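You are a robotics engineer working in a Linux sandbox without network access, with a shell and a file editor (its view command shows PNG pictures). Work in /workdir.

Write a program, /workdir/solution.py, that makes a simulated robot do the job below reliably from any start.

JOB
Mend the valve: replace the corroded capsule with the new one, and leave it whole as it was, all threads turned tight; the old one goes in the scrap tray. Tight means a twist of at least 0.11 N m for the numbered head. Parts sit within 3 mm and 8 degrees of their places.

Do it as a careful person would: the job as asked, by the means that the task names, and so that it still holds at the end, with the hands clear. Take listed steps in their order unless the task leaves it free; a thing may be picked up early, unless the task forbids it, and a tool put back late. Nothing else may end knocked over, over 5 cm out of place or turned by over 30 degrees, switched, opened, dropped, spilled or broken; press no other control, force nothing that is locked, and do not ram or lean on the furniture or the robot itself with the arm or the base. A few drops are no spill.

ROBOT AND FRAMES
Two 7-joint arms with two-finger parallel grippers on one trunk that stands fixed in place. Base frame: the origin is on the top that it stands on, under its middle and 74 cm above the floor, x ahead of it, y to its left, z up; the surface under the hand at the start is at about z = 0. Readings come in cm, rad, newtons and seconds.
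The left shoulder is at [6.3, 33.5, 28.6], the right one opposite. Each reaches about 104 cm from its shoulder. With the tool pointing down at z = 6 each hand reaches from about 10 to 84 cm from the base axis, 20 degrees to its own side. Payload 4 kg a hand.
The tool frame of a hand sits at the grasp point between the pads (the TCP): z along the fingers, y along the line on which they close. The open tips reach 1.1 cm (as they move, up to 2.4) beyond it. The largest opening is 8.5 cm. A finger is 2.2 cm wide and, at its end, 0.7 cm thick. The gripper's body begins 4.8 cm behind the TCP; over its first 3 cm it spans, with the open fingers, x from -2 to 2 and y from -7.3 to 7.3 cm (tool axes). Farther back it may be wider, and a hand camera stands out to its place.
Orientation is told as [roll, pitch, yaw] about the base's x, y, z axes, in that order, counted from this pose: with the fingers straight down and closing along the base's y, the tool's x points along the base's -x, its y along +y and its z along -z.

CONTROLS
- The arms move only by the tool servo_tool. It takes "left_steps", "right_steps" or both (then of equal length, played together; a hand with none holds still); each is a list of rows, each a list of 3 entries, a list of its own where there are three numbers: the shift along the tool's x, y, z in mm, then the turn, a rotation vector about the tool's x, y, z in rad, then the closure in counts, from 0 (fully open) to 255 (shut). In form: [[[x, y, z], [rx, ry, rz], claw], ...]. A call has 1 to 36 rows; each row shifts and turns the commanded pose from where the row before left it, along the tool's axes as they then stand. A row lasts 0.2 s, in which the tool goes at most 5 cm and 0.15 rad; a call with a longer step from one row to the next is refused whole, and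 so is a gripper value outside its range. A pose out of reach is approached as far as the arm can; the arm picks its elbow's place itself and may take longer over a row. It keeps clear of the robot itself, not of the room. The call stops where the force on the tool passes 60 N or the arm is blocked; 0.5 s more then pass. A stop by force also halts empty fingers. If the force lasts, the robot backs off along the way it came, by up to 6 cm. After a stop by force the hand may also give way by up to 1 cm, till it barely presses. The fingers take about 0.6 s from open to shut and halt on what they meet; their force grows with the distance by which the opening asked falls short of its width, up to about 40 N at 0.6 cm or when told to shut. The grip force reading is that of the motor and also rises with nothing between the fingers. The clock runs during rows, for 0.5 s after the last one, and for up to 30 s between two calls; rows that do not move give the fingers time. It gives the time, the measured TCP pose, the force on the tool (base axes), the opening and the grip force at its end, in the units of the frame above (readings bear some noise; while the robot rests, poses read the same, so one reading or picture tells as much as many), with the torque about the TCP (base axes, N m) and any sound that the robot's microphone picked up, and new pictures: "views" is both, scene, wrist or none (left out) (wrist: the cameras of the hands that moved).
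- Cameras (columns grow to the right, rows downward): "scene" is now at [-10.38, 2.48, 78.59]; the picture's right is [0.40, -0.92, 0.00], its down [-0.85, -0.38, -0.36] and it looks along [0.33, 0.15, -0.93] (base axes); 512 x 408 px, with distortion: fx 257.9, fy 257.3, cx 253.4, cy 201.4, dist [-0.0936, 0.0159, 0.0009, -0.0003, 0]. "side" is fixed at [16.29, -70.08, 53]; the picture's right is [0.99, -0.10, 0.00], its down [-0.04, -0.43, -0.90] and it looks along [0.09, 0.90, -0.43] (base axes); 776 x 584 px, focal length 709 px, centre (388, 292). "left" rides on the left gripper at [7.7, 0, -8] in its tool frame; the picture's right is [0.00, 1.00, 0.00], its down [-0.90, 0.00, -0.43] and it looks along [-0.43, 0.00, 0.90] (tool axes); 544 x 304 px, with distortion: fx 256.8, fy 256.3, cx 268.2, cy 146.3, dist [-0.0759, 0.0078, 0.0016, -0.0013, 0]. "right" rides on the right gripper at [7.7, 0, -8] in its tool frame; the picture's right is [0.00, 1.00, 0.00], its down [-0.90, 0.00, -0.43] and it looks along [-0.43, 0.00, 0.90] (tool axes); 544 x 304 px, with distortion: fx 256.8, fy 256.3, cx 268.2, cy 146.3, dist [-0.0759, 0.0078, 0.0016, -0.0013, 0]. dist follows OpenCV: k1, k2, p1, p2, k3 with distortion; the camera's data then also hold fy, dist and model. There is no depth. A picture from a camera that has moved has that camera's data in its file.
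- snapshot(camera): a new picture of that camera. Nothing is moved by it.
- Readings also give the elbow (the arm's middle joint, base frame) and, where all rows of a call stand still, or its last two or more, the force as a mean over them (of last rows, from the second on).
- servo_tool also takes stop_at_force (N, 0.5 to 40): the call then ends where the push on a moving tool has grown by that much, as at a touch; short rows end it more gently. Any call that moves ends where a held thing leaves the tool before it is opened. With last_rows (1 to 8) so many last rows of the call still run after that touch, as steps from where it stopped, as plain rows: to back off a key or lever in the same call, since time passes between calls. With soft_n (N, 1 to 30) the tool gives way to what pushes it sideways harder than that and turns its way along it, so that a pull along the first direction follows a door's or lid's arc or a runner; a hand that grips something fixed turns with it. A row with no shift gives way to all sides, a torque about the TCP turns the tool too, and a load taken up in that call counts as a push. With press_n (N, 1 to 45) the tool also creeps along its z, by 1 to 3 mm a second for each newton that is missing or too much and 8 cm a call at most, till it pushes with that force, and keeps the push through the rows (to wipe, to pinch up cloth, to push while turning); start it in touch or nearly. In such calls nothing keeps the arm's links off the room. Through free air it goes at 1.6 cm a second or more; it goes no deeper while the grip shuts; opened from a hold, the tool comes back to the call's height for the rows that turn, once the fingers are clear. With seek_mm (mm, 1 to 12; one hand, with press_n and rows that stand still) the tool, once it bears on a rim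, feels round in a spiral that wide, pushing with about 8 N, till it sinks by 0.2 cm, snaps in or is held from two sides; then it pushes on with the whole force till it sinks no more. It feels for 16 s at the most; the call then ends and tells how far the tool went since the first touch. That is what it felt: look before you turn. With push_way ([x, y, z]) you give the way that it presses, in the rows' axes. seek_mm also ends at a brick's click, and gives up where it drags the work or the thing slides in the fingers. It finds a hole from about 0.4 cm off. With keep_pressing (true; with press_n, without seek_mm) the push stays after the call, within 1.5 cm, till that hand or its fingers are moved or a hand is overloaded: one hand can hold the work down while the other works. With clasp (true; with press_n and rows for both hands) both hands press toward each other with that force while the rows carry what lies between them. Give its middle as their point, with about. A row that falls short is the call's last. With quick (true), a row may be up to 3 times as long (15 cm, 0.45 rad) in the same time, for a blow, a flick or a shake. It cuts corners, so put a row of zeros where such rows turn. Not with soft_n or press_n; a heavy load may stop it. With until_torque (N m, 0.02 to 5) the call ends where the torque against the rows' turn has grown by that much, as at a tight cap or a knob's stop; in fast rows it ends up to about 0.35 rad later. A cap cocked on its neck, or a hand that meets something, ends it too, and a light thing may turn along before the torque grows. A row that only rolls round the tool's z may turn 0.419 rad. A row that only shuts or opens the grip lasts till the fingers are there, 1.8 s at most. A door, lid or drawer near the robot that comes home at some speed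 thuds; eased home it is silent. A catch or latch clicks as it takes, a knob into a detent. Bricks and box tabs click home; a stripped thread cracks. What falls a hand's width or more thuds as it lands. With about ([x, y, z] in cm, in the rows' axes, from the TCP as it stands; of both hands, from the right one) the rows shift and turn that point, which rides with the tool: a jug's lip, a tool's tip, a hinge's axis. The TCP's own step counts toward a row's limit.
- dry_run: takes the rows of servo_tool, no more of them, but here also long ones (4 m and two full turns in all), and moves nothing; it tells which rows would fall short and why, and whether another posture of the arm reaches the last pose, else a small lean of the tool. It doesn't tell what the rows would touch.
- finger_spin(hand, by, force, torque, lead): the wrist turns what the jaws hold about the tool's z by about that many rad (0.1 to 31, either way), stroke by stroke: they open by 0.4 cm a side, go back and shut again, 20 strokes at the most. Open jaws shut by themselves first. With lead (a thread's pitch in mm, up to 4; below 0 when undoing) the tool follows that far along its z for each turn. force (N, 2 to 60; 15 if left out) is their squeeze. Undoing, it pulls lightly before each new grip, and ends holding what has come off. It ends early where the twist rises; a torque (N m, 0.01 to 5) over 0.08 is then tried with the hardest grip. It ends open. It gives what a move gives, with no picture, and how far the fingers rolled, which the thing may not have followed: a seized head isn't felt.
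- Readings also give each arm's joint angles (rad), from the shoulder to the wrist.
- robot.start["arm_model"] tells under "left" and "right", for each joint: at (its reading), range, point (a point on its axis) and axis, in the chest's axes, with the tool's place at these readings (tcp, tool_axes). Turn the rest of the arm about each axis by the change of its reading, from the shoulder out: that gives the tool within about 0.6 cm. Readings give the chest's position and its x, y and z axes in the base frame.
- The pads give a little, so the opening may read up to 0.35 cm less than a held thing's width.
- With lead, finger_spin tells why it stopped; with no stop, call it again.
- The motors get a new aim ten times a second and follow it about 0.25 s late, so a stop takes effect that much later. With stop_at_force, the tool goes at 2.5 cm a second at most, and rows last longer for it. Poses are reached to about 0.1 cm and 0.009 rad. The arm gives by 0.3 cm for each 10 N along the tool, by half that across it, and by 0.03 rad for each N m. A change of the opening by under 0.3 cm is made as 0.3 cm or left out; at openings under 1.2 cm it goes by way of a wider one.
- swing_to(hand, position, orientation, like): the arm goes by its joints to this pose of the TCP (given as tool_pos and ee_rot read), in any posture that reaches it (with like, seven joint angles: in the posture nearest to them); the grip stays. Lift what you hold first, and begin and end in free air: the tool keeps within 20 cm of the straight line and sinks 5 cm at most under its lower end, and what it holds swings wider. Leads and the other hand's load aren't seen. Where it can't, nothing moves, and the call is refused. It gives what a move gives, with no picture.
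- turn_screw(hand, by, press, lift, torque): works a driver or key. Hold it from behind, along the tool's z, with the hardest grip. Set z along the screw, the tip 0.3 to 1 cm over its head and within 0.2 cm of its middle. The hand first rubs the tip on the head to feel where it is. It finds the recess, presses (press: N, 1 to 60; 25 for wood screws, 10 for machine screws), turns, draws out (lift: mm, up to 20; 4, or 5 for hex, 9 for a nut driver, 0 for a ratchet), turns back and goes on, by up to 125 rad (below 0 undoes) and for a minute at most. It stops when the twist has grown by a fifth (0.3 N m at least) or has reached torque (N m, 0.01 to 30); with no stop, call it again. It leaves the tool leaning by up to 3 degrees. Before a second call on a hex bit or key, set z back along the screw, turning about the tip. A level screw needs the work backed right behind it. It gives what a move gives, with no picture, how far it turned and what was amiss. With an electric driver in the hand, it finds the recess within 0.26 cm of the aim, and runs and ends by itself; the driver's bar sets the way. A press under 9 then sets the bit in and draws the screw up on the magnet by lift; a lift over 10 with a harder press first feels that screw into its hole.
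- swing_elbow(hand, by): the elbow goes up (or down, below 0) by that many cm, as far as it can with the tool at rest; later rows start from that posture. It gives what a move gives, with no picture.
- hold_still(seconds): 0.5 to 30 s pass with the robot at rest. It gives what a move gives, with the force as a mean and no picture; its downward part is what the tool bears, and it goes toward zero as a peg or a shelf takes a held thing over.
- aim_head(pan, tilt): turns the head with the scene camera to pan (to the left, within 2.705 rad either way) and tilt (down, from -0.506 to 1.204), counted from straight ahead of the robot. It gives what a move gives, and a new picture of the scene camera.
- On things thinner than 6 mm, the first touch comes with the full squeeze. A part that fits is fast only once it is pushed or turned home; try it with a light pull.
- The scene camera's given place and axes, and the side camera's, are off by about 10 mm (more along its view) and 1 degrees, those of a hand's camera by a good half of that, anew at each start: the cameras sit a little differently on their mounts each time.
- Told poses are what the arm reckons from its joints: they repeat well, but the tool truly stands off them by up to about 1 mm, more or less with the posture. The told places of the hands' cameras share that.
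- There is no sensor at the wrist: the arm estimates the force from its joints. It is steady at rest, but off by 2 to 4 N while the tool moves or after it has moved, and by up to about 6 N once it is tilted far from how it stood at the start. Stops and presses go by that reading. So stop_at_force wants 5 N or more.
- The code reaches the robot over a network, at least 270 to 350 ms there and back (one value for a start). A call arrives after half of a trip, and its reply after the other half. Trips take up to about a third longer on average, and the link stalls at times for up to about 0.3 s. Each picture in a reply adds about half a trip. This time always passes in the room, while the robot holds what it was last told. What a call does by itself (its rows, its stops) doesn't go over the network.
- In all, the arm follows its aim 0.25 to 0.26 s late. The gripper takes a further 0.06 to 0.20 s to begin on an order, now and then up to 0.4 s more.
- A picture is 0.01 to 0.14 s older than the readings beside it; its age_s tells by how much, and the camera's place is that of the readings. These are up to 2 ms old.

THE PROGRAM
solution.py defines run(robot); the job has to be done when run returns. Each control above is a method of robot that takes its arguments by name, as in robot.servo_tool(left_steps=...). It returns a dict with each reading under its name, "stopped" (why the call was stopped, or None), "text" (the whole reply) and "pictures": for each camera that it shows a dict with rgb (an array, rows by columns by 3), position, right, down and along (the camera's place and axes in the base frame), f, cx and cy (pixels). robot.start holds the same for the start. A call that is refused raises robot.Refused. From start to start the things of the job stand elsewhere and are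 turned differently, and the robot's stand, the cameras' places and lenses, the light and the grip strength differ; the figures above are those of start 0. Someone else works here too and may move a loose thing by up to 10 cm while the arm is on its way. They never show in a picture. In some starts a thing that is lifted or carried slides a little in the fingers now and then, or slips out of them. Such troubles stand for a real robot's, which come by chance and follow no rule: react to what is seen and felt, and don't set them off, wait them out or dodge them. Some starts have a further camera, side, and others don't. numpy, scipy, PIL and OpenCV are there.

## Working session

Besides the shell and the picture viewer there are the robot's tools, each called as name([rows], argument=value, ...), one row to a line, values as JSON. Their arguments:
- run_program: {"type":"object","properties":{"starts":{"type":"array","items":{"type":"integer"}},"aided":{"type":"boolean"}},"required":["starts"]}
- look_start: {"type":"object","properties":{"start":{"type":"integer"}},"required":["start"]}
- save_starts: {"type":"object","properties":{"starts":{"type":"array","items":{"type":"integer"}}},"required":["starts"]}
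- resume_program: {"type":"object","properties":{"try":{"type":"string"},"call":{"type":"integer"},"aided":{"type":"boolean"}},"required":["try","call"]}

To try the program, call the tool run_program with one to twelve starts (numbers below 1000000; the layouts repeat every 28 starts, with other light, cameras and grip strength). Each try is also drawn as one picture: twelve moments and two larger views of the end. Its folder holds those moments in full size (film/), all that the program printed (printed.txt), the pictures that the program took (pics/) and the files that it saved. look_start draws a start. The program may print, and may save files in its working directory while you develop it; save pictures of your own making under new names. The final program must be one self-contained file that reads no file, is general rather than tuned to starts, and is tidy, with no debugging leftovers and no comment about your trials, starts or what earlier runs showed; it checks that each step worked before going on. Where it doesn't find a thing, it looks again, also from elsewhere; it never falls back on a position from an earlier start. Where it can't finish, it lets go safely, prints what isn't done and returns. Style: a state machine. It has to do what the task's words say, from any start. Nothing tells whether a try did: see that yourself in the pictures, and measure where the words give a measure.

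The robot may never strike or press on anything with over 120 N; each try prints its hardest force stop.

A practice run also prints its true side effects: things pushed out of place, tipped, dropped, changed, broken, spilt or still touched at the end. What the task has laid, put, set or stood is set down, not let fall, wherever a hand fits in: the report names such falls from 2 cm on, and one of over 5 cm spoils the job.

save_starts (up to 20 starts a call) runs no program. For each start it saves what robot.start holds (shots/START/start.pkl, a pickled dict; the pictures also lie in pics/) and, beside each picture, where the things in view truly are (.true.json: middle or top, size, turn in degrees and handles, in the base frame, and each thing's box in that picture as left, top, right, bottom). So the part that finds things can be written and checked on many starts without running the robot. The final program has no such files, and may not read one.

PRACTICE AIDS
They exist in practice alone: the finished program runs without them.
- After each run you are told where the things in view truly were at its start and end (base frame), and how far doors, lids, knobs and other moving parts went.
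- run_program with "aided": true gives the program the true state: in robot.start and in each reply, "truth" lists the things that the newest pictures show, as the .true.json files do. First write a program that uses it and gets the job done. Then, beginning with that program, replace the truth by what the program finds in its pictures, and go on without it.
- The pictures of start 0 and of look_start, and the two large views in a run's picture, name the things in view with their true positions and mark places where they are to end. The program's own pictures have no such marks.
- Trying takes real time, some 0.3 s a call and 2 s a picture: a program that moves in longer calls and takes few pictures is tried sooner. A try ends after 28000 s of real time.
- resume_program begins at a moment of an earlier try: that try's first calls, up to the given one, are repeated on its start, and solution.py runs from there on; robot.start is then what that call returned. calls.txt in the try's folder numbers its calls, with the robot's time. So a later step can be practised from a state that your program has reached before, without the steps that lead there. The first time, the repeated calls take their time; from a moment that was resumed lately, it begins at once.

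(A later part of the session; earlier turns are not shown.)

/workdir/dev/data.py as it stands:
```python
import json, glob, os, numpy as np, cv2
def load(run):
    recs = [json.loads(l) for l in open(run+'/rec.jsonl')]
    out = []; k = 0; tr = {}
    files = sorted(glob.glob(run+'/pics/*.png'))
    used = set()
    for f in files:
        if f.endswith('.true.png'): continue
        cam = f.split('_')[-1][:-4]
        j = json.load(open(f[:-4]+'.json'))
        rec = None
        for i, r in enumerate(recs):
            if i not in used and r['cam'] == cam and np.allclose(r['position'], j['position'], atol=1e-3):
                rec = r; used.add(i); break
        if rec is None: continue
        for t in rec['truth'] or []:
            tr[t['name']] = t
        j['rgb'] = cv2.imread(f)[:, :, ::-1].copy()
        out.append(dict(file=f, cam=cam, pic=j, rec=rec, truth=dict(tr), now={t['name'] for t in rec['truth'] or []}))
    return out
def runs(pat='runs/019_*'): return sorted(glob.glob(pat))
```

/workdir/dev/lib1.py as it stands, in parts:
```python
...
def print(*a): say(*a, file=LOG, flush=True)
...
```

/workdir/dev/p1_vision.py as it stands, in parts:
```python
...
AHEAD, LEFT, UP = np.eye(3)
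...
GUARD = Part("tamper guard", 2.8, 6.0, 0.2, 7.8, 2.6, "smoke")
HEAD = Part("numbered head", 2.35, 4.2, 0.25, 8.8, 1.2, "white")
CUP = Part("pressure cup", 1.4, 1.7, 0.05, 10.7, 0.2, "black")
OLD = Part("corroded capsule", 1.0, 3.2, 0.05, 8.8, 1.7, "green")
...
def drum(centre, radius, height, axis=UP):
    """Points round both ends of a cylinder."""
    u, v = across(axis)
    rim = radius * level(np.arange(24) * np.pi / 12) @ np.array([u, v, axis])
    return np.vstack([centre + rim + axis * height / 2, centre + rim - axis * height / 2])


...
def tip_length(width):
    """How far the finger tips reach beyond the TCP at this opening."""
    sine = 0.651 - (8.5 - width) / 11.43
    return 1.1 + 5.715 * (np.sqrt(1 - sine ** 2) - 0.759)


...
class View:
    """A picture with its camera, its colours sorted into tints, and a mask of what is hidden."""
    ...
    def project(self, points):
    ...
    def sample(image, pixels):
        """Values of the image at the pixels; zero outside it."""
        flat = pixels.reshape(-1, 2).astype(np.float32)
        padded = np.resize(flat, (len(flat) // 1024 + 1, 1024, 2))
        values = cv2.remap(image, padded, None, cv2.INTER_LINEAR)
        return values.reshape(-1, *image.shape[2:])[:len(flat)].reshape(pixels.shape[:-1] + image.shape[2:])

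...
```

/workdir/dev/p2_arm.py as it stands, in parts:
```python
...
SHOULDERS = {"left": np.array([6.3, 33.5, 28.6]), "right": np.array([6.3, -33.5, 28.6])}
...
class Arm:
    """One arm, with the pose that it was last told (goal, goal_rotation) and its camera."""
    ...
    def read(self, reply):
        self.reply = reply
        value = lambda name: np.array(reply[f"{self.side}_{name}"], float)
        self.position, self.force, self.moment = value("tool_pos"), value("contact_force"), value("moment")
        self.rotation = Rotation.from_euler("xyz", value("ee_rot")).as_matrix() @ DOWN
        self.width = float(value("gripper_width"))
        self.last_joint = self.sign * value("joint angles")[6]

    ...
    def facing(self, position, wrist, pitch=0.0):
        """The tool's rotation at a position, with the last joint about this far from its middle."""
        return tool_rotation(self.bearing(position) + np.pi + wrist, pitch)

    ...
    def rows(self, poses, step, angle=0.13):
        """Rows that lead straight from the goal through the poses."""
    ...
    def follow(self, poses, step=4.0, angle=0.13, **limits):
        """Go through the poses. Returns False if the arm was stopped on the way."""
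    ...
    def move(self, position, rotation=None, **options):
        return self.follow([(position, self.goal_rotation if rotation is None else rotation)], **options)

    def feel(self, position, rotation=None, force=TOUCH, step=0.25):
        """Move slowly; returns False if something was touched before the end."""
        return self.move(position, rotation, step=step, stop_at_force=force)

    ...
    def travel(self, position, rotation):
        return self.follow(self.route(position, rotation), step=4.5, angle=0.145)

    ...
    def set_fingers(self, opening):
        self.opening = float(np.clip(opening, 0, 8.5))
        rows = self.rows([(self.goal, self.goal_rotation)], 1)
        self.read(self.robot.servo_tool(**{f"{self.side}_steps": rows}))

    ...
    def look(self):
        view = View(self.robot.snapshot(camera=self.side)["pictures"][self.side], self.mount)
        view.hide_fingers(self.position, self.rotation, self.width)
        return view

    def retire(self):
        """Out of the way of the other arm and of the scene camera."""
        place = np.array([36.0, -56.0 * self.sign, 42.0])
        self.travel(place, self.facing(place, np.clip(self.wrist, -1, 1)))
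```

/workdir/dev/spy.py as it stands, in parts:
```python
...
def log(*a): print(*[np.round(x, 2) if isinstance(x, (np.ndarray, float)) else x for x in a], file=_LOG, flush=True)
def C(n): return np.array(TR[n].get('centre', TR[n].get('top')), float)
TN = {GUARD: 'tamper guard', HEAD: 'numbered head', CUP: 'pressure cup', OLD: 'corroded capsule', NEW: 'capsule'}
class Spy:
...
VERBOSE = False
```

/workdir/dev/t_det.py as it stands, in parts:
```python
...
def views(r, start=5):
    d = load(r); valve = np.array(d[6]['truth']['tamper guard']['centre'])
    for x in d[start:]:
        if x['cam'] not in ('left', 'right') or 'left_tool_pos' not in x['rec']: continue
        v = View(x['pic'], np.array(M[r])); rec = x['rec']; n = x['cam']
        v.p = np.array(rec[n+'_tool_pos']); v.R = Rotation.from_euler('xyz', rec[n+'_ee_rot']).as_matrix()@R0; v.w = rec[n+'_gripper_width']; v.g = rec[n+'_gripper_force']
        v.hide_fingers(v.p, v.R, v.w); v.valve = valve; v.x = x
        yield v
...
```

```bash
cd /workdir && for s in 3 11; do grep -v '      T' runs/021_start$s/log.txt | grep -v TOUCH | cut -c1-220; done; grep -A22 '^head 0.5' runs/021_start3/log.txt | cut -c1-200
```

```text
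   # 6 r 17.8 [23.02, 9.02, 14.9] [-0.002, 0.0, -1.145] F [1.5, -0.8, -2.2] Mz 0.02 w 5.56  ['heard: pop']
head 0.5 [  0.67  -0.03 -14.7 ] [-0.2  0.5 12. ] 0.88 [-1.41  0.46 -1.4 ]
head 0.4 [  0.41   0.07 -14.4 ] [-0.2  0.4 12. ] 0.8 [0.54 1.23 0.4 ]
head 0.3 [  0.41   0.07 -14.5 ] [-0.1  0.2 12. ] 0.79 [-2.63 -2.18 -0.9 ]
head 0.25 [  0.27   0.12 -14.5 ] [ 0.   0.1 11.9] 0.79 [-2.9  -0.87 -1.2 ]
head 0.2 [  0.14   0.17 -14.4 ] [ 0.   0.  11.8] 0.8 [-2.12 -0.41 -0.2 ]
pressure cup 0 [([0.0, 0.0], 0.35, [-1.0, 1.0, -0.0]), ([0.0, 0.0], 0.36, [-1.0, 2.0, 3.0]), ([0.0, 0.0], 0.39, [-0.0, 2.0, 3.0])]
pressure cup 0.1 [([0.0, 0.0], 0.41, [-1.0, 0.0, -1.0]), ([0.0, 0.0], 0.55, [2.0, 1.0, -1.0]), ([0.0, 0.0], 0.6, [1.0, -0.0, -1.0])]
pressure cup 0.15 [([0.0, 0.0], 0.65, [-1.0, -0.0, -1.0]), ([0.0, 0.0], 0.91, [-1.0, 1.0, -2.0]), ([0.0, 0.0], 0.73, [-1.0, -1.0, -2.0])]
pressure cup 0.2 [([0.0, 0.0], 0.78, [-2.0, -1.0, -2.0]), ([0.0, 0.0], 1.05, [-1.0, 1.0, -1.0]), ([0.0, 0.0], 1.06, [-1.0, 1.0, -1.0])]
pressure cup 0.25 [([0.0, 0.0], 0.82, [-2.0, -0.0, -1.0]), ([0.0, 0.0], 1.05, [-1.0, 1.0, -1.0]), ([0.0, 0.0], 1.05, [-1.0, 0.0, -0.0])]
pressure cup 0.3 [([0.0, 0.0], 1.03, [-1.0, 1.0, -1.0]), ([0.0, 0.0], 1.07, [-0.0, -0.0, -1.0]), ([0.0, 0.0], 1.05, [-1.0, 0.0, -1.0])]
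pressure cup 0.4 [([0.0, 0.0], 1.07, [-1.0, 1.0, -1.0]), ([0.0, 0.0], 1.06, [-1.0, 0.0, -0.0]), ([0.0, 0.0], 1.06, [-1.0, 2.0, -0.0])]
   # 6 l 18.7 [22.96, 3.98, 14.93] [-0.004, 0.0, 1.286] F [0.3, 1.1, -0.9] Mz -0.22 w 5.45  ['heard: pop']
head 0.5 [  0.54   0.05 -14.6 ] [-0.1 -0.5 12. ] 0.85 [-0.88 -0.89  0.3 ]
head 0.4 [  0.44   0.08 -14.5 ] [-0.1 -0.4 12. ] 0.76 [-2.66  0.15  0.  ]
head 0.3 [  0.41  -0.02 -14.5 ] [-0.1 -0.2 12. ] 0.69 [-1.1 -0.2  0. ]
head 0.25 [  0.22   0.04 -14.6 ] [-0.1 -0.2 12. ] 0.69 [-1.3 -1.6 -1.5]
head 0.2 [  0.12   0.07 -14.6 ] [-0.1 -0.2 12. ] 0.65 [-1.38 -0.43 -0.3 ]
head 0.15 [  0.12   0.07 -14.7 ] [ 0.  -0.1 12. ] 0.62 [-0.66 -1.89 -1.2 ]
pressure cup 0 [([-0.06, -0.19], 1.03, [-1.0, -1.0, 0.0]), ([-0.03, -0.1], -0.06, [-1.0, -0.0, -1.0]), ([0.0, 0.0], -0.09, [0.0, -1.0, -1.0])]
pressure cup 0.1 [([0.0, 0.0], -0.11, [-2.0, -1.0, -2.0]), ([-0.1, 0.03], 1.05, [-1.0, -1.0, 2.0]), ([-0.07, 0.12], -0.12, [-0.0, -1.0, -1.0])]
pressure cup 0.15 [([0.12, 0.07], 0.99, [-1.0, -1.0, 0.0]), ([-0.22, -0.04], 1.18, [-0.0, -1.0, 0.0]), ([-0.14, 0.25], -0.13, [-1.0, -2.0, -1.0])]
pressure cup 0.2 [([0.12, 0.07], -0.11, [-1.0, -1.0, 1.0]), ([-0.29, 0.08], 1.13, [-1.0, -1.0, -2.0]), ([-0.04, 0.22], 0.98, [0.0, -1.0, 1.0])]
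pressure cup 0.25 [([0.12, 0.07], 1.05, [-1.0, -1.0, -0.0]), ([-0.32, -0.01], 1.11, [-0.0, -1.0, -1.0]), ([-0.14, 0.25], -0.15, [1.0, -2.0, -2.0])]
pressure cup 0.3 [([0.19, -0.06], -0.17, [-2.0, -0.0, -1.0]), ([-0.41, 0.02], 1.12, [-2.0, -1.0, -0.0]), ([-0.11, 0.34], 1.1, [-0.0, -1.0, -0.0])]
pressure cup 0.4 [([0.34, 0.11], 0.7, [-1.0, -1.0, -1.0]), ([-0.29, 0.08], 1.43, [-1.0, 0.0, 0.0]), ([0.11, 0.38], 1.32, [-2.0, -0.0, 1.0])]
corroded capsule 0 [([-0.1, 0.03], 0.0, [-1.0, -1.0, -1.0]), ([0.0, 0.0], -0.01, [-2.0, 0.0, 1.0]), ([0.0, 0.0], -0.05, [-1.0, -1.0, -0.0])]
corroded capsule 0.1 [([0.0, 0.0], -0.03, [-1.0, -0.0, -0.0]), ([-0.19, 0.06], -0.02, [2.0, -2.0, -1.0]), ([-0.07, 0.12], -0.03, [-0.0, -2.0, -1.0])]
corroded capsule 0.15 [([0.12, 0.07], -0.05, [-0.0, -0.0, -0.0]), ([-0.19, 0.06], -0.05, [-3.0, -1.0, -0.0]), ([-0.04, 0.22], -0.06, [-1.0, -1.0, -1.0])]
corroded capsule 0.2 [([0.12, 0.07], 0.95, [-3.0, -2.0, 1.0]), ([-0.19, 0.06], 0.93, [2.0, -2.0, 1.0]), ([-0.04, 0.22], -0.05, [0.0, -3.0, -2.0])]
corroded capsule 0.25 [([0.22, 0.04], 0.94, [-2.0, -1.0, 1.0]), ([-0.32, -0.01], 1.12, [-1.0, -0.0, -0.0]), ([-0.01, 0.32], 1.11, [-2.0, -0.0, -0.0])]
corroded capsule 0.3 [([0.25, 0.14], 0.95, [-1.0, 1.0, 1.0]), ([-0.38, 0.11], 1.05, [-1.0, -1.0, 1.0]), ([-0.01, 0.32], 1.1, [-2.0, -1.0, -0.0])]
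corroded capsule 0.4 [([0.32, 0.01], 1.04, [-1.0, 0.0, -0.0]), ([-0.41, 0.02], 1.06, [-1.0, 1.0, -0.0]), ([-0.08, 0.44], 1.12, [-0.0, 0.0, -0.0])]
head 0.5 [  0.67  -0.03 -14.7 ] [-0.2  0.5 12. ] 0.88 [-1.41  0.46 -1.4 ]
      T 48 numbered head [22.8, 9.6, 15.1] 41.0 3
      T 49 numbered head [22.9, 9.4, 14.4] 40.0 3
      T 51 numbered head [22.8, 9.4, 12.0] 39.0 4
   # 51 r 157.4 [22.79, 9.33, 14.03] [0.0, -0.002, -1.152] F [0.9, 1.0, -0.4] Mz -0.09 w 4.48 stopped in row 13 (right hand): TOUCH 
      T 52 numbered head [22.8, 9.4, 12.0] 40.0 4
head 0.4 [  0.41   0.07 -14.4 ] [-0.2  0.4 12. ] 0.8 [0.54 1.23 0.4 ]
      T 53 numbered head [22.9, 9.4, 15.0] 40.0 4
      T 54 numbered head [22.9, 9.3, 14.5] 40.0 4
      T 55 numbered head [22.9, 9.4, 14.5] 40.0 4
      T 56 numbered head [22.9, 9.2, 12.0] 38.0 6
   # 56 r 164.0 [22.87, 9.11, 14.02] [-0.001, -0.003, -1.143] F [-0.9, -3.3, 0.9] Mz -0.07 w 4.44 stopped in row 13 (right hand): TOUCH 
head 0.3 [  0.41   0.07 -14.5 ] [-0.1  0.2 12. ] 0.79 [-2.63 -2.18 -0.9 ]
      T 58 numbered head [22.9, 9.3, 15.1] 38.0 5
      T 59 numbered head [23.0, 9.2, 14.5] 38.0 6
      T 60 numbered head [23.0, 9.3, 14.5] 38.0 6
      T 61 numbered head [23.0, 9.1, 11.9] 38.0 3
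   # 61 r 170.8 [22.87, 9.08, 14.02] [-0.002, -0.003, -1.143] F [0.4, -3.0, 1.2] Mz -0.02 w 4.48 stopped in row 13 (right hand): TOUCH 
head 0.25 [  0.27   0.12 -14.5 ] [ 0.   0.1 11.9] 0.79 [-2.9  -0.87 -1.2 ]
      T 63 numbered head [23.0, 9.3, 15.0] 38.0 3
      T 64 numbered head [23.0, 9.2, 14.4] 38.0 3
      T 65 numbered head [23.1, 9.2, 14.4] 38.0 3
      T 66 numbered head [23.0, 9.0, 11.8] 37.0 0
```

```bash
cd /workdir && cat > dev/e_tol.py <<'EOF'
def run(robot):
    global VERBOSE
    robot = Spy(robot)
    v = C('numbered head')*[1, 1, 0]
    side = max(SHOULDERS, key=lambda n: min(np.linalg.norm((SHOULDERS[n]-q)[:2]) for q in (v, C('capsule'))))
    Arm(robot, 'left' if side == 'right' else 'right').retire()
    a = Arm(robot, side); Q = .8*a.sign; R = a.facing(v, Q)
    def tcp(part, foot): return v+UP*(foot+part.bare+tip_length(2*part.radius))
    def unscrew(n, z):
        for k in range(n):
            a.set_fingers(5.9); a.follow([(v+UP*z, a.facing(v, q)) for q in np.linspace(a.wrist, -1.6, 4)[1:]]); a.set_fingers(4.3)
            a.follow([(v+UP*(z+.15*t), a.facing(v, -1.6+np.pi*t)) for t in (.25, .5, .75, 1)]); z += .15
            if k > 3: a.look(); log('stroke', k, a.position, C('numbered head'), a.force)
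    def trials(part, foot, pre, ds):
        for d in ds:
            a.move(tcp(part, foot)+UP*(pre+.5)+R[:, :2]@d, R)
            a.look(); c = C(TN[part])-v
            a.feel(a.goal-UP*(pre+1)); z0 = a.position[2]-tcp(part, foot)[2]; t0 = a.reply['clock']
            a.read(robot.servo_tool(**{side+'_steps': a.rows([(a.goal, a.goal_rotation)], 1)}, press_n=8, seek_mm=4))
            a.goal, a.goal_rotation = a.position, a.rotation
            a.look()
            log(part.name, d, R.T@c, z0, '->', a.position[2]-tcp(part, foot)[2], C(TN[part])-v, TR[TN[part]]['tilt'], a.force@R, a.reply['clock']-t0)
            if part == HEAD:
                a.follow([(v+UP*(a.goal[2]), a.facing(v, Q+1))]); a.move(a.goal+UP*3, step=.5); a.look(); log('off', a.position, C('numbered head'))
            else: a.move(a.goal*[1, 1, 0]+UP*(tcp(part, foot)[2]+pre+.5), step=1)
    spots = [v+[12, -22, 0], v+[12, -14, 0], v+[11, -7, 0]]
    D = [(.3, 0), (-.3, 0), (0, .3), (.2, -.3)]
    for i, part in enumerate((GUARD, HEAD, CUP, OLD)):
        a.set_fingers(2*part.radius+1.6); a.travel(tcp(part, part.seat), R); a.set_fingers(2*part.radius-.4)
        if part == GUARD:
            a.set_fingers(0); a.move(a.goal+UP*2.5, step=.2); a.move(a.goal+UP*4)
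            trials(part, part.seat, 5.5, D)
        if part == HEAD:
            unscrew(7, tcp(part, part.seat)[2])
            a.move(a.goal+UP*3, step=.5); a.look(); log('off', a.position, C('numbered head'))
            trials(part, 9.7, 2.8, D[:3])
        if part == CUP: a.move(a.goal+UP*2); trials(part, part.seat, 1.4, D)
        if part == OLD: a.move(a.goal+UP*2); trials(part, part.seat, 1.5, D); break
        a.travel(spots[i]+tcp(part, 1.5)-v, a.facing(spots[i], Q)); a.feel(a.goal-UP*2.5); a.set_fingers(2*part.radius+1.4)
EOF
cat dev/p1_vision.py dev/p2_arm.py dev/spy.py dev/e_tol.py > solution.py
```

```text
(no output)
```

run_program(starts=[3], aided=true)

```text
start 3: the program crashed; ended at 389 s after 134 calls; force stops 0; side effects: rv dial is still touched; picture: runs/022_start3/film.png
truly, at the start (base frame, cm): capsule middle [15.5, 10.9, 1.6], turned 171.0 degrees; numbered head middle [23.0, 9.0, 10.9], turned -90.0 degrees; tamper guard middle [23.0, 9.0, 10.8], turned -90.0 degrees; scrap top [24.8, -5.5, 0.4], turned -78.0 degrees; leaflet middle [53.4, 1.2, 13.3], turned -89.0 degrees; scrap tray middle [24.8, -5.5, 1.1], turned -78.0 degrees; black lead plug middle [29.6, 41.4, 0.7], turned 180.0 degrees; white lead plug middle [24.8, 48.5, 0.7], turned 0.0 degrees; white lead middle [24.6, 37.0, 0.3]; white lead plug middle [24.8, 25.6, 0.7], turned -180.0 degrees; yellow lead plug middle [20.0, 29.7, 0.7], turned 180.0 degrees
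truly, at the end (base frame, cm): capsule middle [15.5, 10.9, 1.6], turned 171.0 degrees; numbered head middle [22.9, 9.4, 14.5], turned -110.0 degrees; tamper guard middle [35.1, -13.4, 3.0], turned -122.0 degrees; scrap top [24.8, -5.5, 0.4], turned -78.0 degrees; scrap tray middle [24.8, -5.5, 1.1], turned -78.0 degrees; white lead plug middle [24.8, 25.6, 0.7], turned -180.0 degrees; yellow lead plug middle [20.0, 29.7, 0.7], turned 180.0 degrees; white lead middle [24.6, 37.0, 0.3]; leaflet middle [53.4, 1.2, 13.3], turned -89.0 degrees; black lead plug middle [29.6, 41.4, 0.7], turned 180.0 degrees; white lead plug middle [24.8, 48.5, 0.7], turned 0.0 degrees; grey lead plug middle [24.8, 57.3, 0.7], turned 180.0 degrees
Traceback (most recent call last):
  File "solution.py", line 521, in run
    if part == OLD: a.move(a.goal+UP*2); trials(part, part.seat, 1.5, D); break
                                         ~~~~~~^^^^^^^^^^^^^^^^^^^^^^^^^
  File "solution.py", line 500, in trials
    a.look(); c = C(TN[part])-v
                  ~^^^^^^^^^^
  File "solution.py", line 459, in C
    def C(n): return np.array(TR[n].get('centre', TR[n].get('top')), float)
                              ~~^^^
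KeyError: 'corroded capsule'
```

```bash
cd /workdir && grep -v '      T' runs/022_start3/log.txt | grep -v TOUCH | sed -E 's/\[[-0-9., ]+\] \[[-0-9., ]+\] F/F/' | cut -c1-300
```

```text
   # 6 r 17.8 F [1.6, -1.2, -2.1] Mz -0.03 w 5.56  ['heard: pop']
   # 11 r 35.9 F [1.0, -1.5, 1.0] Mz -0.06 w 5.56 stopped in row 1 (right hand): it sank and bears again, or is held from two sides ['the right tool went since the first touch: [0.09, -0.2, -0.27]']
tamper guard (0.3, 0) [  0.41   0.07 -16.7 ] 0.44 -> 0.15 [ 0.1  0.  10.9] 1 [-1.78  0.29 -1.  ] 9.4
   # 17 r 47.8 F [-0.7, -1.4, 1.0] Mz 0.0 w 5.56 stopped in row 1 (right hand): it sank and bears again, or is held from two sides ['the right tool went since the first touch: [-0.04, 0.12, -3.99]']
tamper guard (-0.3, 0) [ -0.4    0.15 -16.8 ] 4.98 -> 0.93 [ 0.2  0.  11.7] 2 [-0.99 -1.22 -1.  ] 5.2
   # 23 r 58.5 F [0.7, -0.9, 0.5] Mz -0.02 w 5.56 stopped in row 1 (right hand): it sank and bears again, or is held from two sides ['the right tool went since the first touch: [-0.08, -0.14, -2.34]']
tamper guard (0, 0.3) [  0.02   0.45 -16.7 ] 5.06 -> 2.64 [ 0.2  0.1 13.4] 1 [-1.11  0.27 -0.5 ] 4.3
   # 29 r 85.9 F [1.4, 4.7, 5.8] Mz 0.06 w 5.56  ['the right tool went since the first touch: [0.11, -0.21, -0.06]']
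tamper guard (0.2, -0.3) [  0.21  -0.23 -16.6 ] 0.42 -> 0.37 [ 0.  -0.1 10.9] 1 [ 3.7   3.22 -5.8 ] 17.5
stroke 4 [22.89  8.97 13.04] [23.   9.  11.7] [-1.2  0.4  0.4]
stroke 5 [22.86  8.95 13.24] [23.   9.  11.8] [-1.7  0.5 -1.6]
stroke 6 [23.07  8.88 13.43] [23.1  8.9 12. ] [ 3.2 -0.1 -0.7]
off [22.95  8.87 16.4 ] [23.   8.9 15. ]
   # 74 r 228.7 F [1.7, -1.0, 0.7] Mz 0.04 w 4.51 stopped in row 1 (right hand): it sank and bears again, or is held from two sides ['the right tool went since the first touch: [-0.03, 0.12, -0.55]']
numbered head (0.3, 0) [ 2.2e-01 -1.0e-02 -1.5e+01] 0.58 -> -0.25 [-0.2  0.5 12. ] 5 [-1.61  1.14 -0.7 ] 5.8
off [23.02  9.02 15.9 ] [23.   9.1 14.9]
   # 82 r 247.2 F [1.3, 1.2, 1.4] Mz -0.03 w 4.55 stopped in row 1 (right hand): it sank and bears again, or is held from two sides ['the right tool went since the first touch: [-0.05, -0.12, -0.13]']
numbered head (-0.3, 0) [ -0.26   0.1  -15.4 ] -0.11 -> -0.24 [ 0.   0.  11.8] 0 [ 0.56  1.68 -1.4 ] 5.6
off [22.97  9.03 15.86] [23.1  9.1 14.9]
   # 90 r 277.7 F [2.8, -0.8, 8.3] Mz 0.07 w 4.51  ['the right tool went since the first touch: [-0.45, 0.05, -0.38]']
numbered head (0, 0.3) [ -0.07   0.41 -15.5 ] 0.01 -> -0.37 [ 0.   0.  11.8] 0 [-1.88  2.22 -8.3 ] 17.5
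off [22.92  8.9  15.38] [23.   9.  14.8]
   # 105 r 313.6 F [0.0, -0.4, 0.7] Mz 0.0 w 4.55 stopped in row 1 (right hand): it sank and bears again, or is held from two sides ['the right tool went since the first touch: [-0.04, -0.19, -0.35]']
pressure cup (0.3, 0) [  0.    0.  -11.6] -0.55 -> -1.04 [ 0.   0.  11.6] 0 [-0.36 -0.17 -0.7 ] 8.6
   # 111 r 338.3 F [-0.1, -5.8, 13.4] Mz -0.06 w 4.55  ['the right tool went since the first touch: [-0.17, 0.29, -0.25]']
pressure cup (-0.3, 0) [  0.    0.  -11.6] -0.54 -> -1.05 [ 0.   0.  11.6] 0 [ -5.24  -2.49 -13.4 ] 17.4
   # 117 r 354.3 F [1.6, 0.4, 1.6] Mz -0.18 w 4.55 stopped in row 1 (right hand): it sank and bears again, or is held from two sides ['the right tool went since the first touch: [-0.24, -0.25, -0.29]']
pressure cup (0, 0.3) [  0.    0.  -11.6] -0.75 -> -1.04 [ 0.   0.  11.6] 0 [-0.3   1.62 -1.6 ] 9.4
   # 123 r 370.2 F [0.6, -0.2, 1.3] Mz -0.03 w 4.55 stopped in row 1 (right hand): it sank and bears again, or is held from two sides ['the right tool went since the first touch: [0.32, -0.23, -0.3]']
pressure cup (0.2, -0.3) [  0.    0.  -11.6] -0.58 -> -1.06 [ 0.   0.  11.6] 0 [-0.43  0.46 -1.3 ] 9.4
```

```bash
cd /workdir && for d in runs/019_start* runs/018_start1*; do echo -n "${d##*/}: "; grep '^on ' $d/log.txt | sed -E 's/.*Mz ([-0-9.]+) q3,7 [-0-9.]+ ([-0-9.]+) w ([0-9.]+) g ([0-9.]+) ?(stopped in row [0-9]+)?.*/\1@\2\5/' | tr '\n' ' '; grep '^on ' $d/log.txt | tail -1 | sed -E 's/.* g ([0-9.]+).*/g=\1/'; done; echo; grep -h -B1 -A3 'MOVED num' runs/019_start30/log.txt | cut -c1-150;  grep -h 'T numbered' runs/019_start30/log.txt | tail -12
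```

```text
019_start101: 0.14@1.426 -0.01@1.169 0.01@1.148 0.03@1.155 0.06@1.134 0.0@1.103 -0.03@1.143 0.49@1.107 -0.1@-0.223stopped in row 10 g=23.9
019_start20: 019_start21: 019_start22: 0.19@1.347 0.01@1.11 0.01@1.096 0.0@1.084 0.03@1.079 0.02@1.065 0.04@1.075 0.43@1.045 0.5@1.054 g=20.1
019_start23: 0.11@1.422 0.0@1.155 0.11@1.154 0.02@1.148 0.04@1.148 0.0@1.122 0.06@1.114 0.29@1.096 0.44@1.112 g=20.0
019_start24: 0.18@1.381 0.29@1.143 0.14@1.134 0.15@1.122 0.18@1.143 0.13@1.117 0.12@1.107 -0.13@0.293stopped in row 14 g=19.6
019_start25: 019_start26: 0.04@-1.223 0.01@-1.145 0.05@-1.121 0.05@-1.136 -0.01@-1.124 0.06@-1.131 0.16@-1.114 0.44@-1.101 -0.26@0.981stopped in row 3 g=20.1
019_start27: -0.04@1.463 -0.09@1.147 -0.09@1.134 -0.16@1.127 -0.01@1.145 0.13@1.14 -0.13@1.121 0.09@1.122 -0.13@-0.888stopped in row 3 g=18.2
019_start28: -0.16@-1.244 -0.17@-1.15 -0.12@-1.143 -0.19@-1.127 -0.21@-1.134 0.11@-1.121 -0.05@-1.121 -0.39@0.361stopped in row 9 g=17.8
019_start30: 0.14@1.48 0.06@1.152 0.12@1.131 -0.04@1.145 0.14@1.136 0.03@1.126 0.02@1.127 -0.12@0.543stopped in row 17 g=21.7
019_start37: -0.03@1.306 0.08@1.091 0.08@1.082 -0.09@1.084 0.02@1.082 0.09@1.077 0.02@1.077 -0.12@0.454stopped in row 15 g=21.4
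018_start10: -0.06@1.464 0.04@1.164 -0.07@1.141 -0.06@1.147 -0.02@1.115 -0.14@1.122 -0.05@1.129 -0.08@0.201stopped in row 13 g=19.4
018_start11: 0.09@1.431 0.14@1.171 0.21@1.182 -0.08@1.178 0.05@1.152 0.02@1.157 0.01@1.148 0.27@1.117 0.37@1.096 g=19.5
018_start12: -0.07@-1.227 -0.18@-1.143 -0.09@-1.143 -0.08@-1.121 -0.1@-1.126 -0.08@-1.117 0.0@-1.115 -0.14@-1.056stopped in row 20 g=18.9
018_start13: -0.08@-1.253 0.11@-1.086 -0.04@-1.082 -0.04@-1.087 -0.08@-1.087 0.05@-1.087 -0.26@-1.082 -0.27@0.211stopped in row 10 g=20.0
018_start14: -0.05@1.379 0.13@1.126 0.11@1.129 0.0@1.112 0.13@1.129 0.21@1.107 0.06@1.114 -0.09@0.531stopped in row 16 g=19.3
018_start15: 0.12@-1.25 -0.12@-1.134 -0.14@-1.129 -0.03@-1.127 0.0@-1.115 0.04@-1.112 -0.03@-1.115 -0.21@0.66stopped in row 6 g=16.8
018_start16: 0.13@-1.255 -0.01@-1.154 0.12@-1.141 0.07@-1.129 0.12@-1.133 0.21@-1.134 0.31@-1.107 0.4@-1.091 0.29@-1.11 g=19.1
018_start17: 018_start18: -0.06@-1.234 0.18@-1.141 -0.01@-1.133 0.08@-1.129 0.18@-1.117 0.08@-1.124 0.23@-1.114 -0.03@0.621stopped in row 5 g=17.7
018_start19: 0.01@1.428 0.04@1.154 0.03@1.129 0.18@1.143 0.04@1.122 -0.02@1.129 0.02@1.124 0.33@1.098 -0.29@-0.679stopped in row 6 g=18.6

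      T numbered head [35.4, -15.5, 2.1] 127.0 0
MOVED numbered head [ 34.  -11.    2.1] [ 35.4 -15.5   2.1]
      T numbered head [35.7, -16.7, 2.1] 127.0 0
q -0.8 -3.0
      T numbered head [35.7, -16.7, 20.5] 127.0 0
      T numbered head [23.0, -11.1, 20.6] 117.0 0
      T numbered head [23.0, -11.1, 15.0] 117.0 0
      T numbered head [23.0, -11.0, 11.8] 111.0 0
      T numbered head [23.0, -11.0, 11.8] 73.0 0
      T numbered head [23.0, -11.0, 11.7] -82.0 0
      T numbered head [23.0, -11.0, 11.6] 123.0 0
      T numbered head [23.0, -11.0, 11.4] -34.0 0
      T numbered head [23.0, -11.0, 11.3] 169.0 0
      T numbered head [23.0, -11.0, 11.3] 168.0 0
      T numbered head [23.0, -11.0, 11.2] 12.0 0
      T numbered head [23.0, -11.0, 11.0] -144.0 0
      T numbered head [23.0, -11.0, 10.9] 118.0 0
```

```bash
cd /workdir && cat > dev/p3_space.py <<'EOF'


# ---------------------------------------------------------------- free space

# Obstacles of known shape are upright posts: x, y, radius, bottom, top.
ROBOT_POSTS = ([(0, 0, 5.0, 0, 9.5)] + [(x, 0, 3.4, 9.0, 12.5) for x in (-9, -6, -3, 0, 3, 5.5)]
               + [(-0.2 * z + 2, 0, 2.6, z, z + 8) for z in (12, 20, 28, 36)]
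               + [(x, y, 5.5, 0, 36) for x, y, _ in SHOULDERS.values()])


class Space:
    """How high things may stand on the top: no higher than any ray that ends on bare wood."""
    CORNER = np.array([-25.0, -55.0, 0.0])
    LEVELS = np.arange(29)

    def __init__(self):
        self.height = np.full((90, 111), 28)
        self.field = None

    def carve(self, view, margin=5):
        loose = cv2.dilate(np.maximum(view.tints["purple"], view.tints["copper"]), np.ones((7, 7)))
        bare = (np.maximum(view.tints["wood"], loose) * view.clear > 0.4).astype(np.uint8)
        bare = cv2.erode(cv2.medianBlur(bare, 5), np.ones((margin, margin)))
        _, labels, stats, _ = cv2.connectedComponentsWithStats(bare)
        bare = (bare * (stats[labels, cv2.CC_STAT_AREA] > 6000)).astype(np.float32)
        voxels = np.argwhere(self.LEVELS < self.height[..., None])
        free = voxels[view.sample(bare, view.project(voxels + self.CORNER)) > 0.5]
        np.minimum.at(self.height, (free[:, 0], free[:, 1]), free[:, 2])
        self.field = None

    def room(self, points, posts):
        """Distance from each point to the nearest obstacle."""
        if self.field is None:
            self.field = ndimage.distance_transform_edt(self.LEVELS >= self.height[..., None])
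        flat = points.reshape(-1, 3)
        room = ndimage.map_coordinates(self.field, (flat - self.CORNER).T, order=1, mode="nearest")
        room += np.maximum(flat[:, 2] - self.LEVELS[-1], 0) - 0.3
        for x, y, radius, bottom, top in ROBOT_POSTS + posts:
            beside = np.hypot(flat[:, 0] - x, flat[:, 1] - y) - radius
            beyond = np.maximum(bottom - flat[:, 2], flat[:, 2] - top)
            outside = np.hypot(np.maximum(beside, 0), np.maximum(beyond, 0))
            room = np.minimum(room, outside + np.minimum(np.maximum(beside, beyond), 0))
        return room.reshape(points.shape[:-1])
EOF
cat > dev/t_map.py <<'EOF'
from t_det import *
exec(open('dev/p2_arm.py').read()); exec(open('dev/p3_space.py').read())
maps = []; ims = []
for r in ['runs/019_start21', 'runs/019_start24', 'runs/019_start25', 'runs/019_start37']:
    sp = Space(); d = load(r); t0 = time.time()
    sp.carve(View(d[4]['pic']), 17)
    for i, v in enumerate(views(r)):
        if i == 8: break
        sp.carve(v)
        if i == (2 if r[-2:] != '37' else 0):
            im = np.clip((v.rgb/255)**.7*255, 0, 255).astype(np.uint8)[:, :, ::-1].copy()
            for x, y, rad, z0, z1 in ROBOT_POSTS:
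                P = drum(np.array([x, y, (z0+z1)/2]), rad, z1-z0)
                if ((P-v.origin)@v.axes[2]).min() > 1: cv2.polylines(im, [cv2.convexHull(np.round(v.project(P)).astype(np.int32))], True, (0, 255, 0), 1)
            ims.append(im); ims.append(cv2.cvtColor((v.tints['wood']*255).astype(np.uint8), cv2.COLOR_GRAY2BGR))
    print(time.time()-t0)
    m = cv2.applyColorMap((sp.height*9).astype(np.uint8), cv2.COLORMAP_JET); m[sp.height == 0] = 255
    m = cv2.resize(m[::-1, ::-1], None, fx=4.9, fy=4.9, interpolation=cv2.INTER_NEAREST)
    maps.append(m)
rows = [np.hstack(maps[:2]), np.hstack(maps[2:]), np.hstack(ims[:2]), np.hstack(ims[2:4]), np.hstack(ims[6:8])]
cv2.imwrite('v/m1.png', np.vstack(rows))
EOF
python dev/t_map.py
```

```text
0.3779869079589844
0.5272941589355469
0.2541947364807129
0.5074784755706787
```

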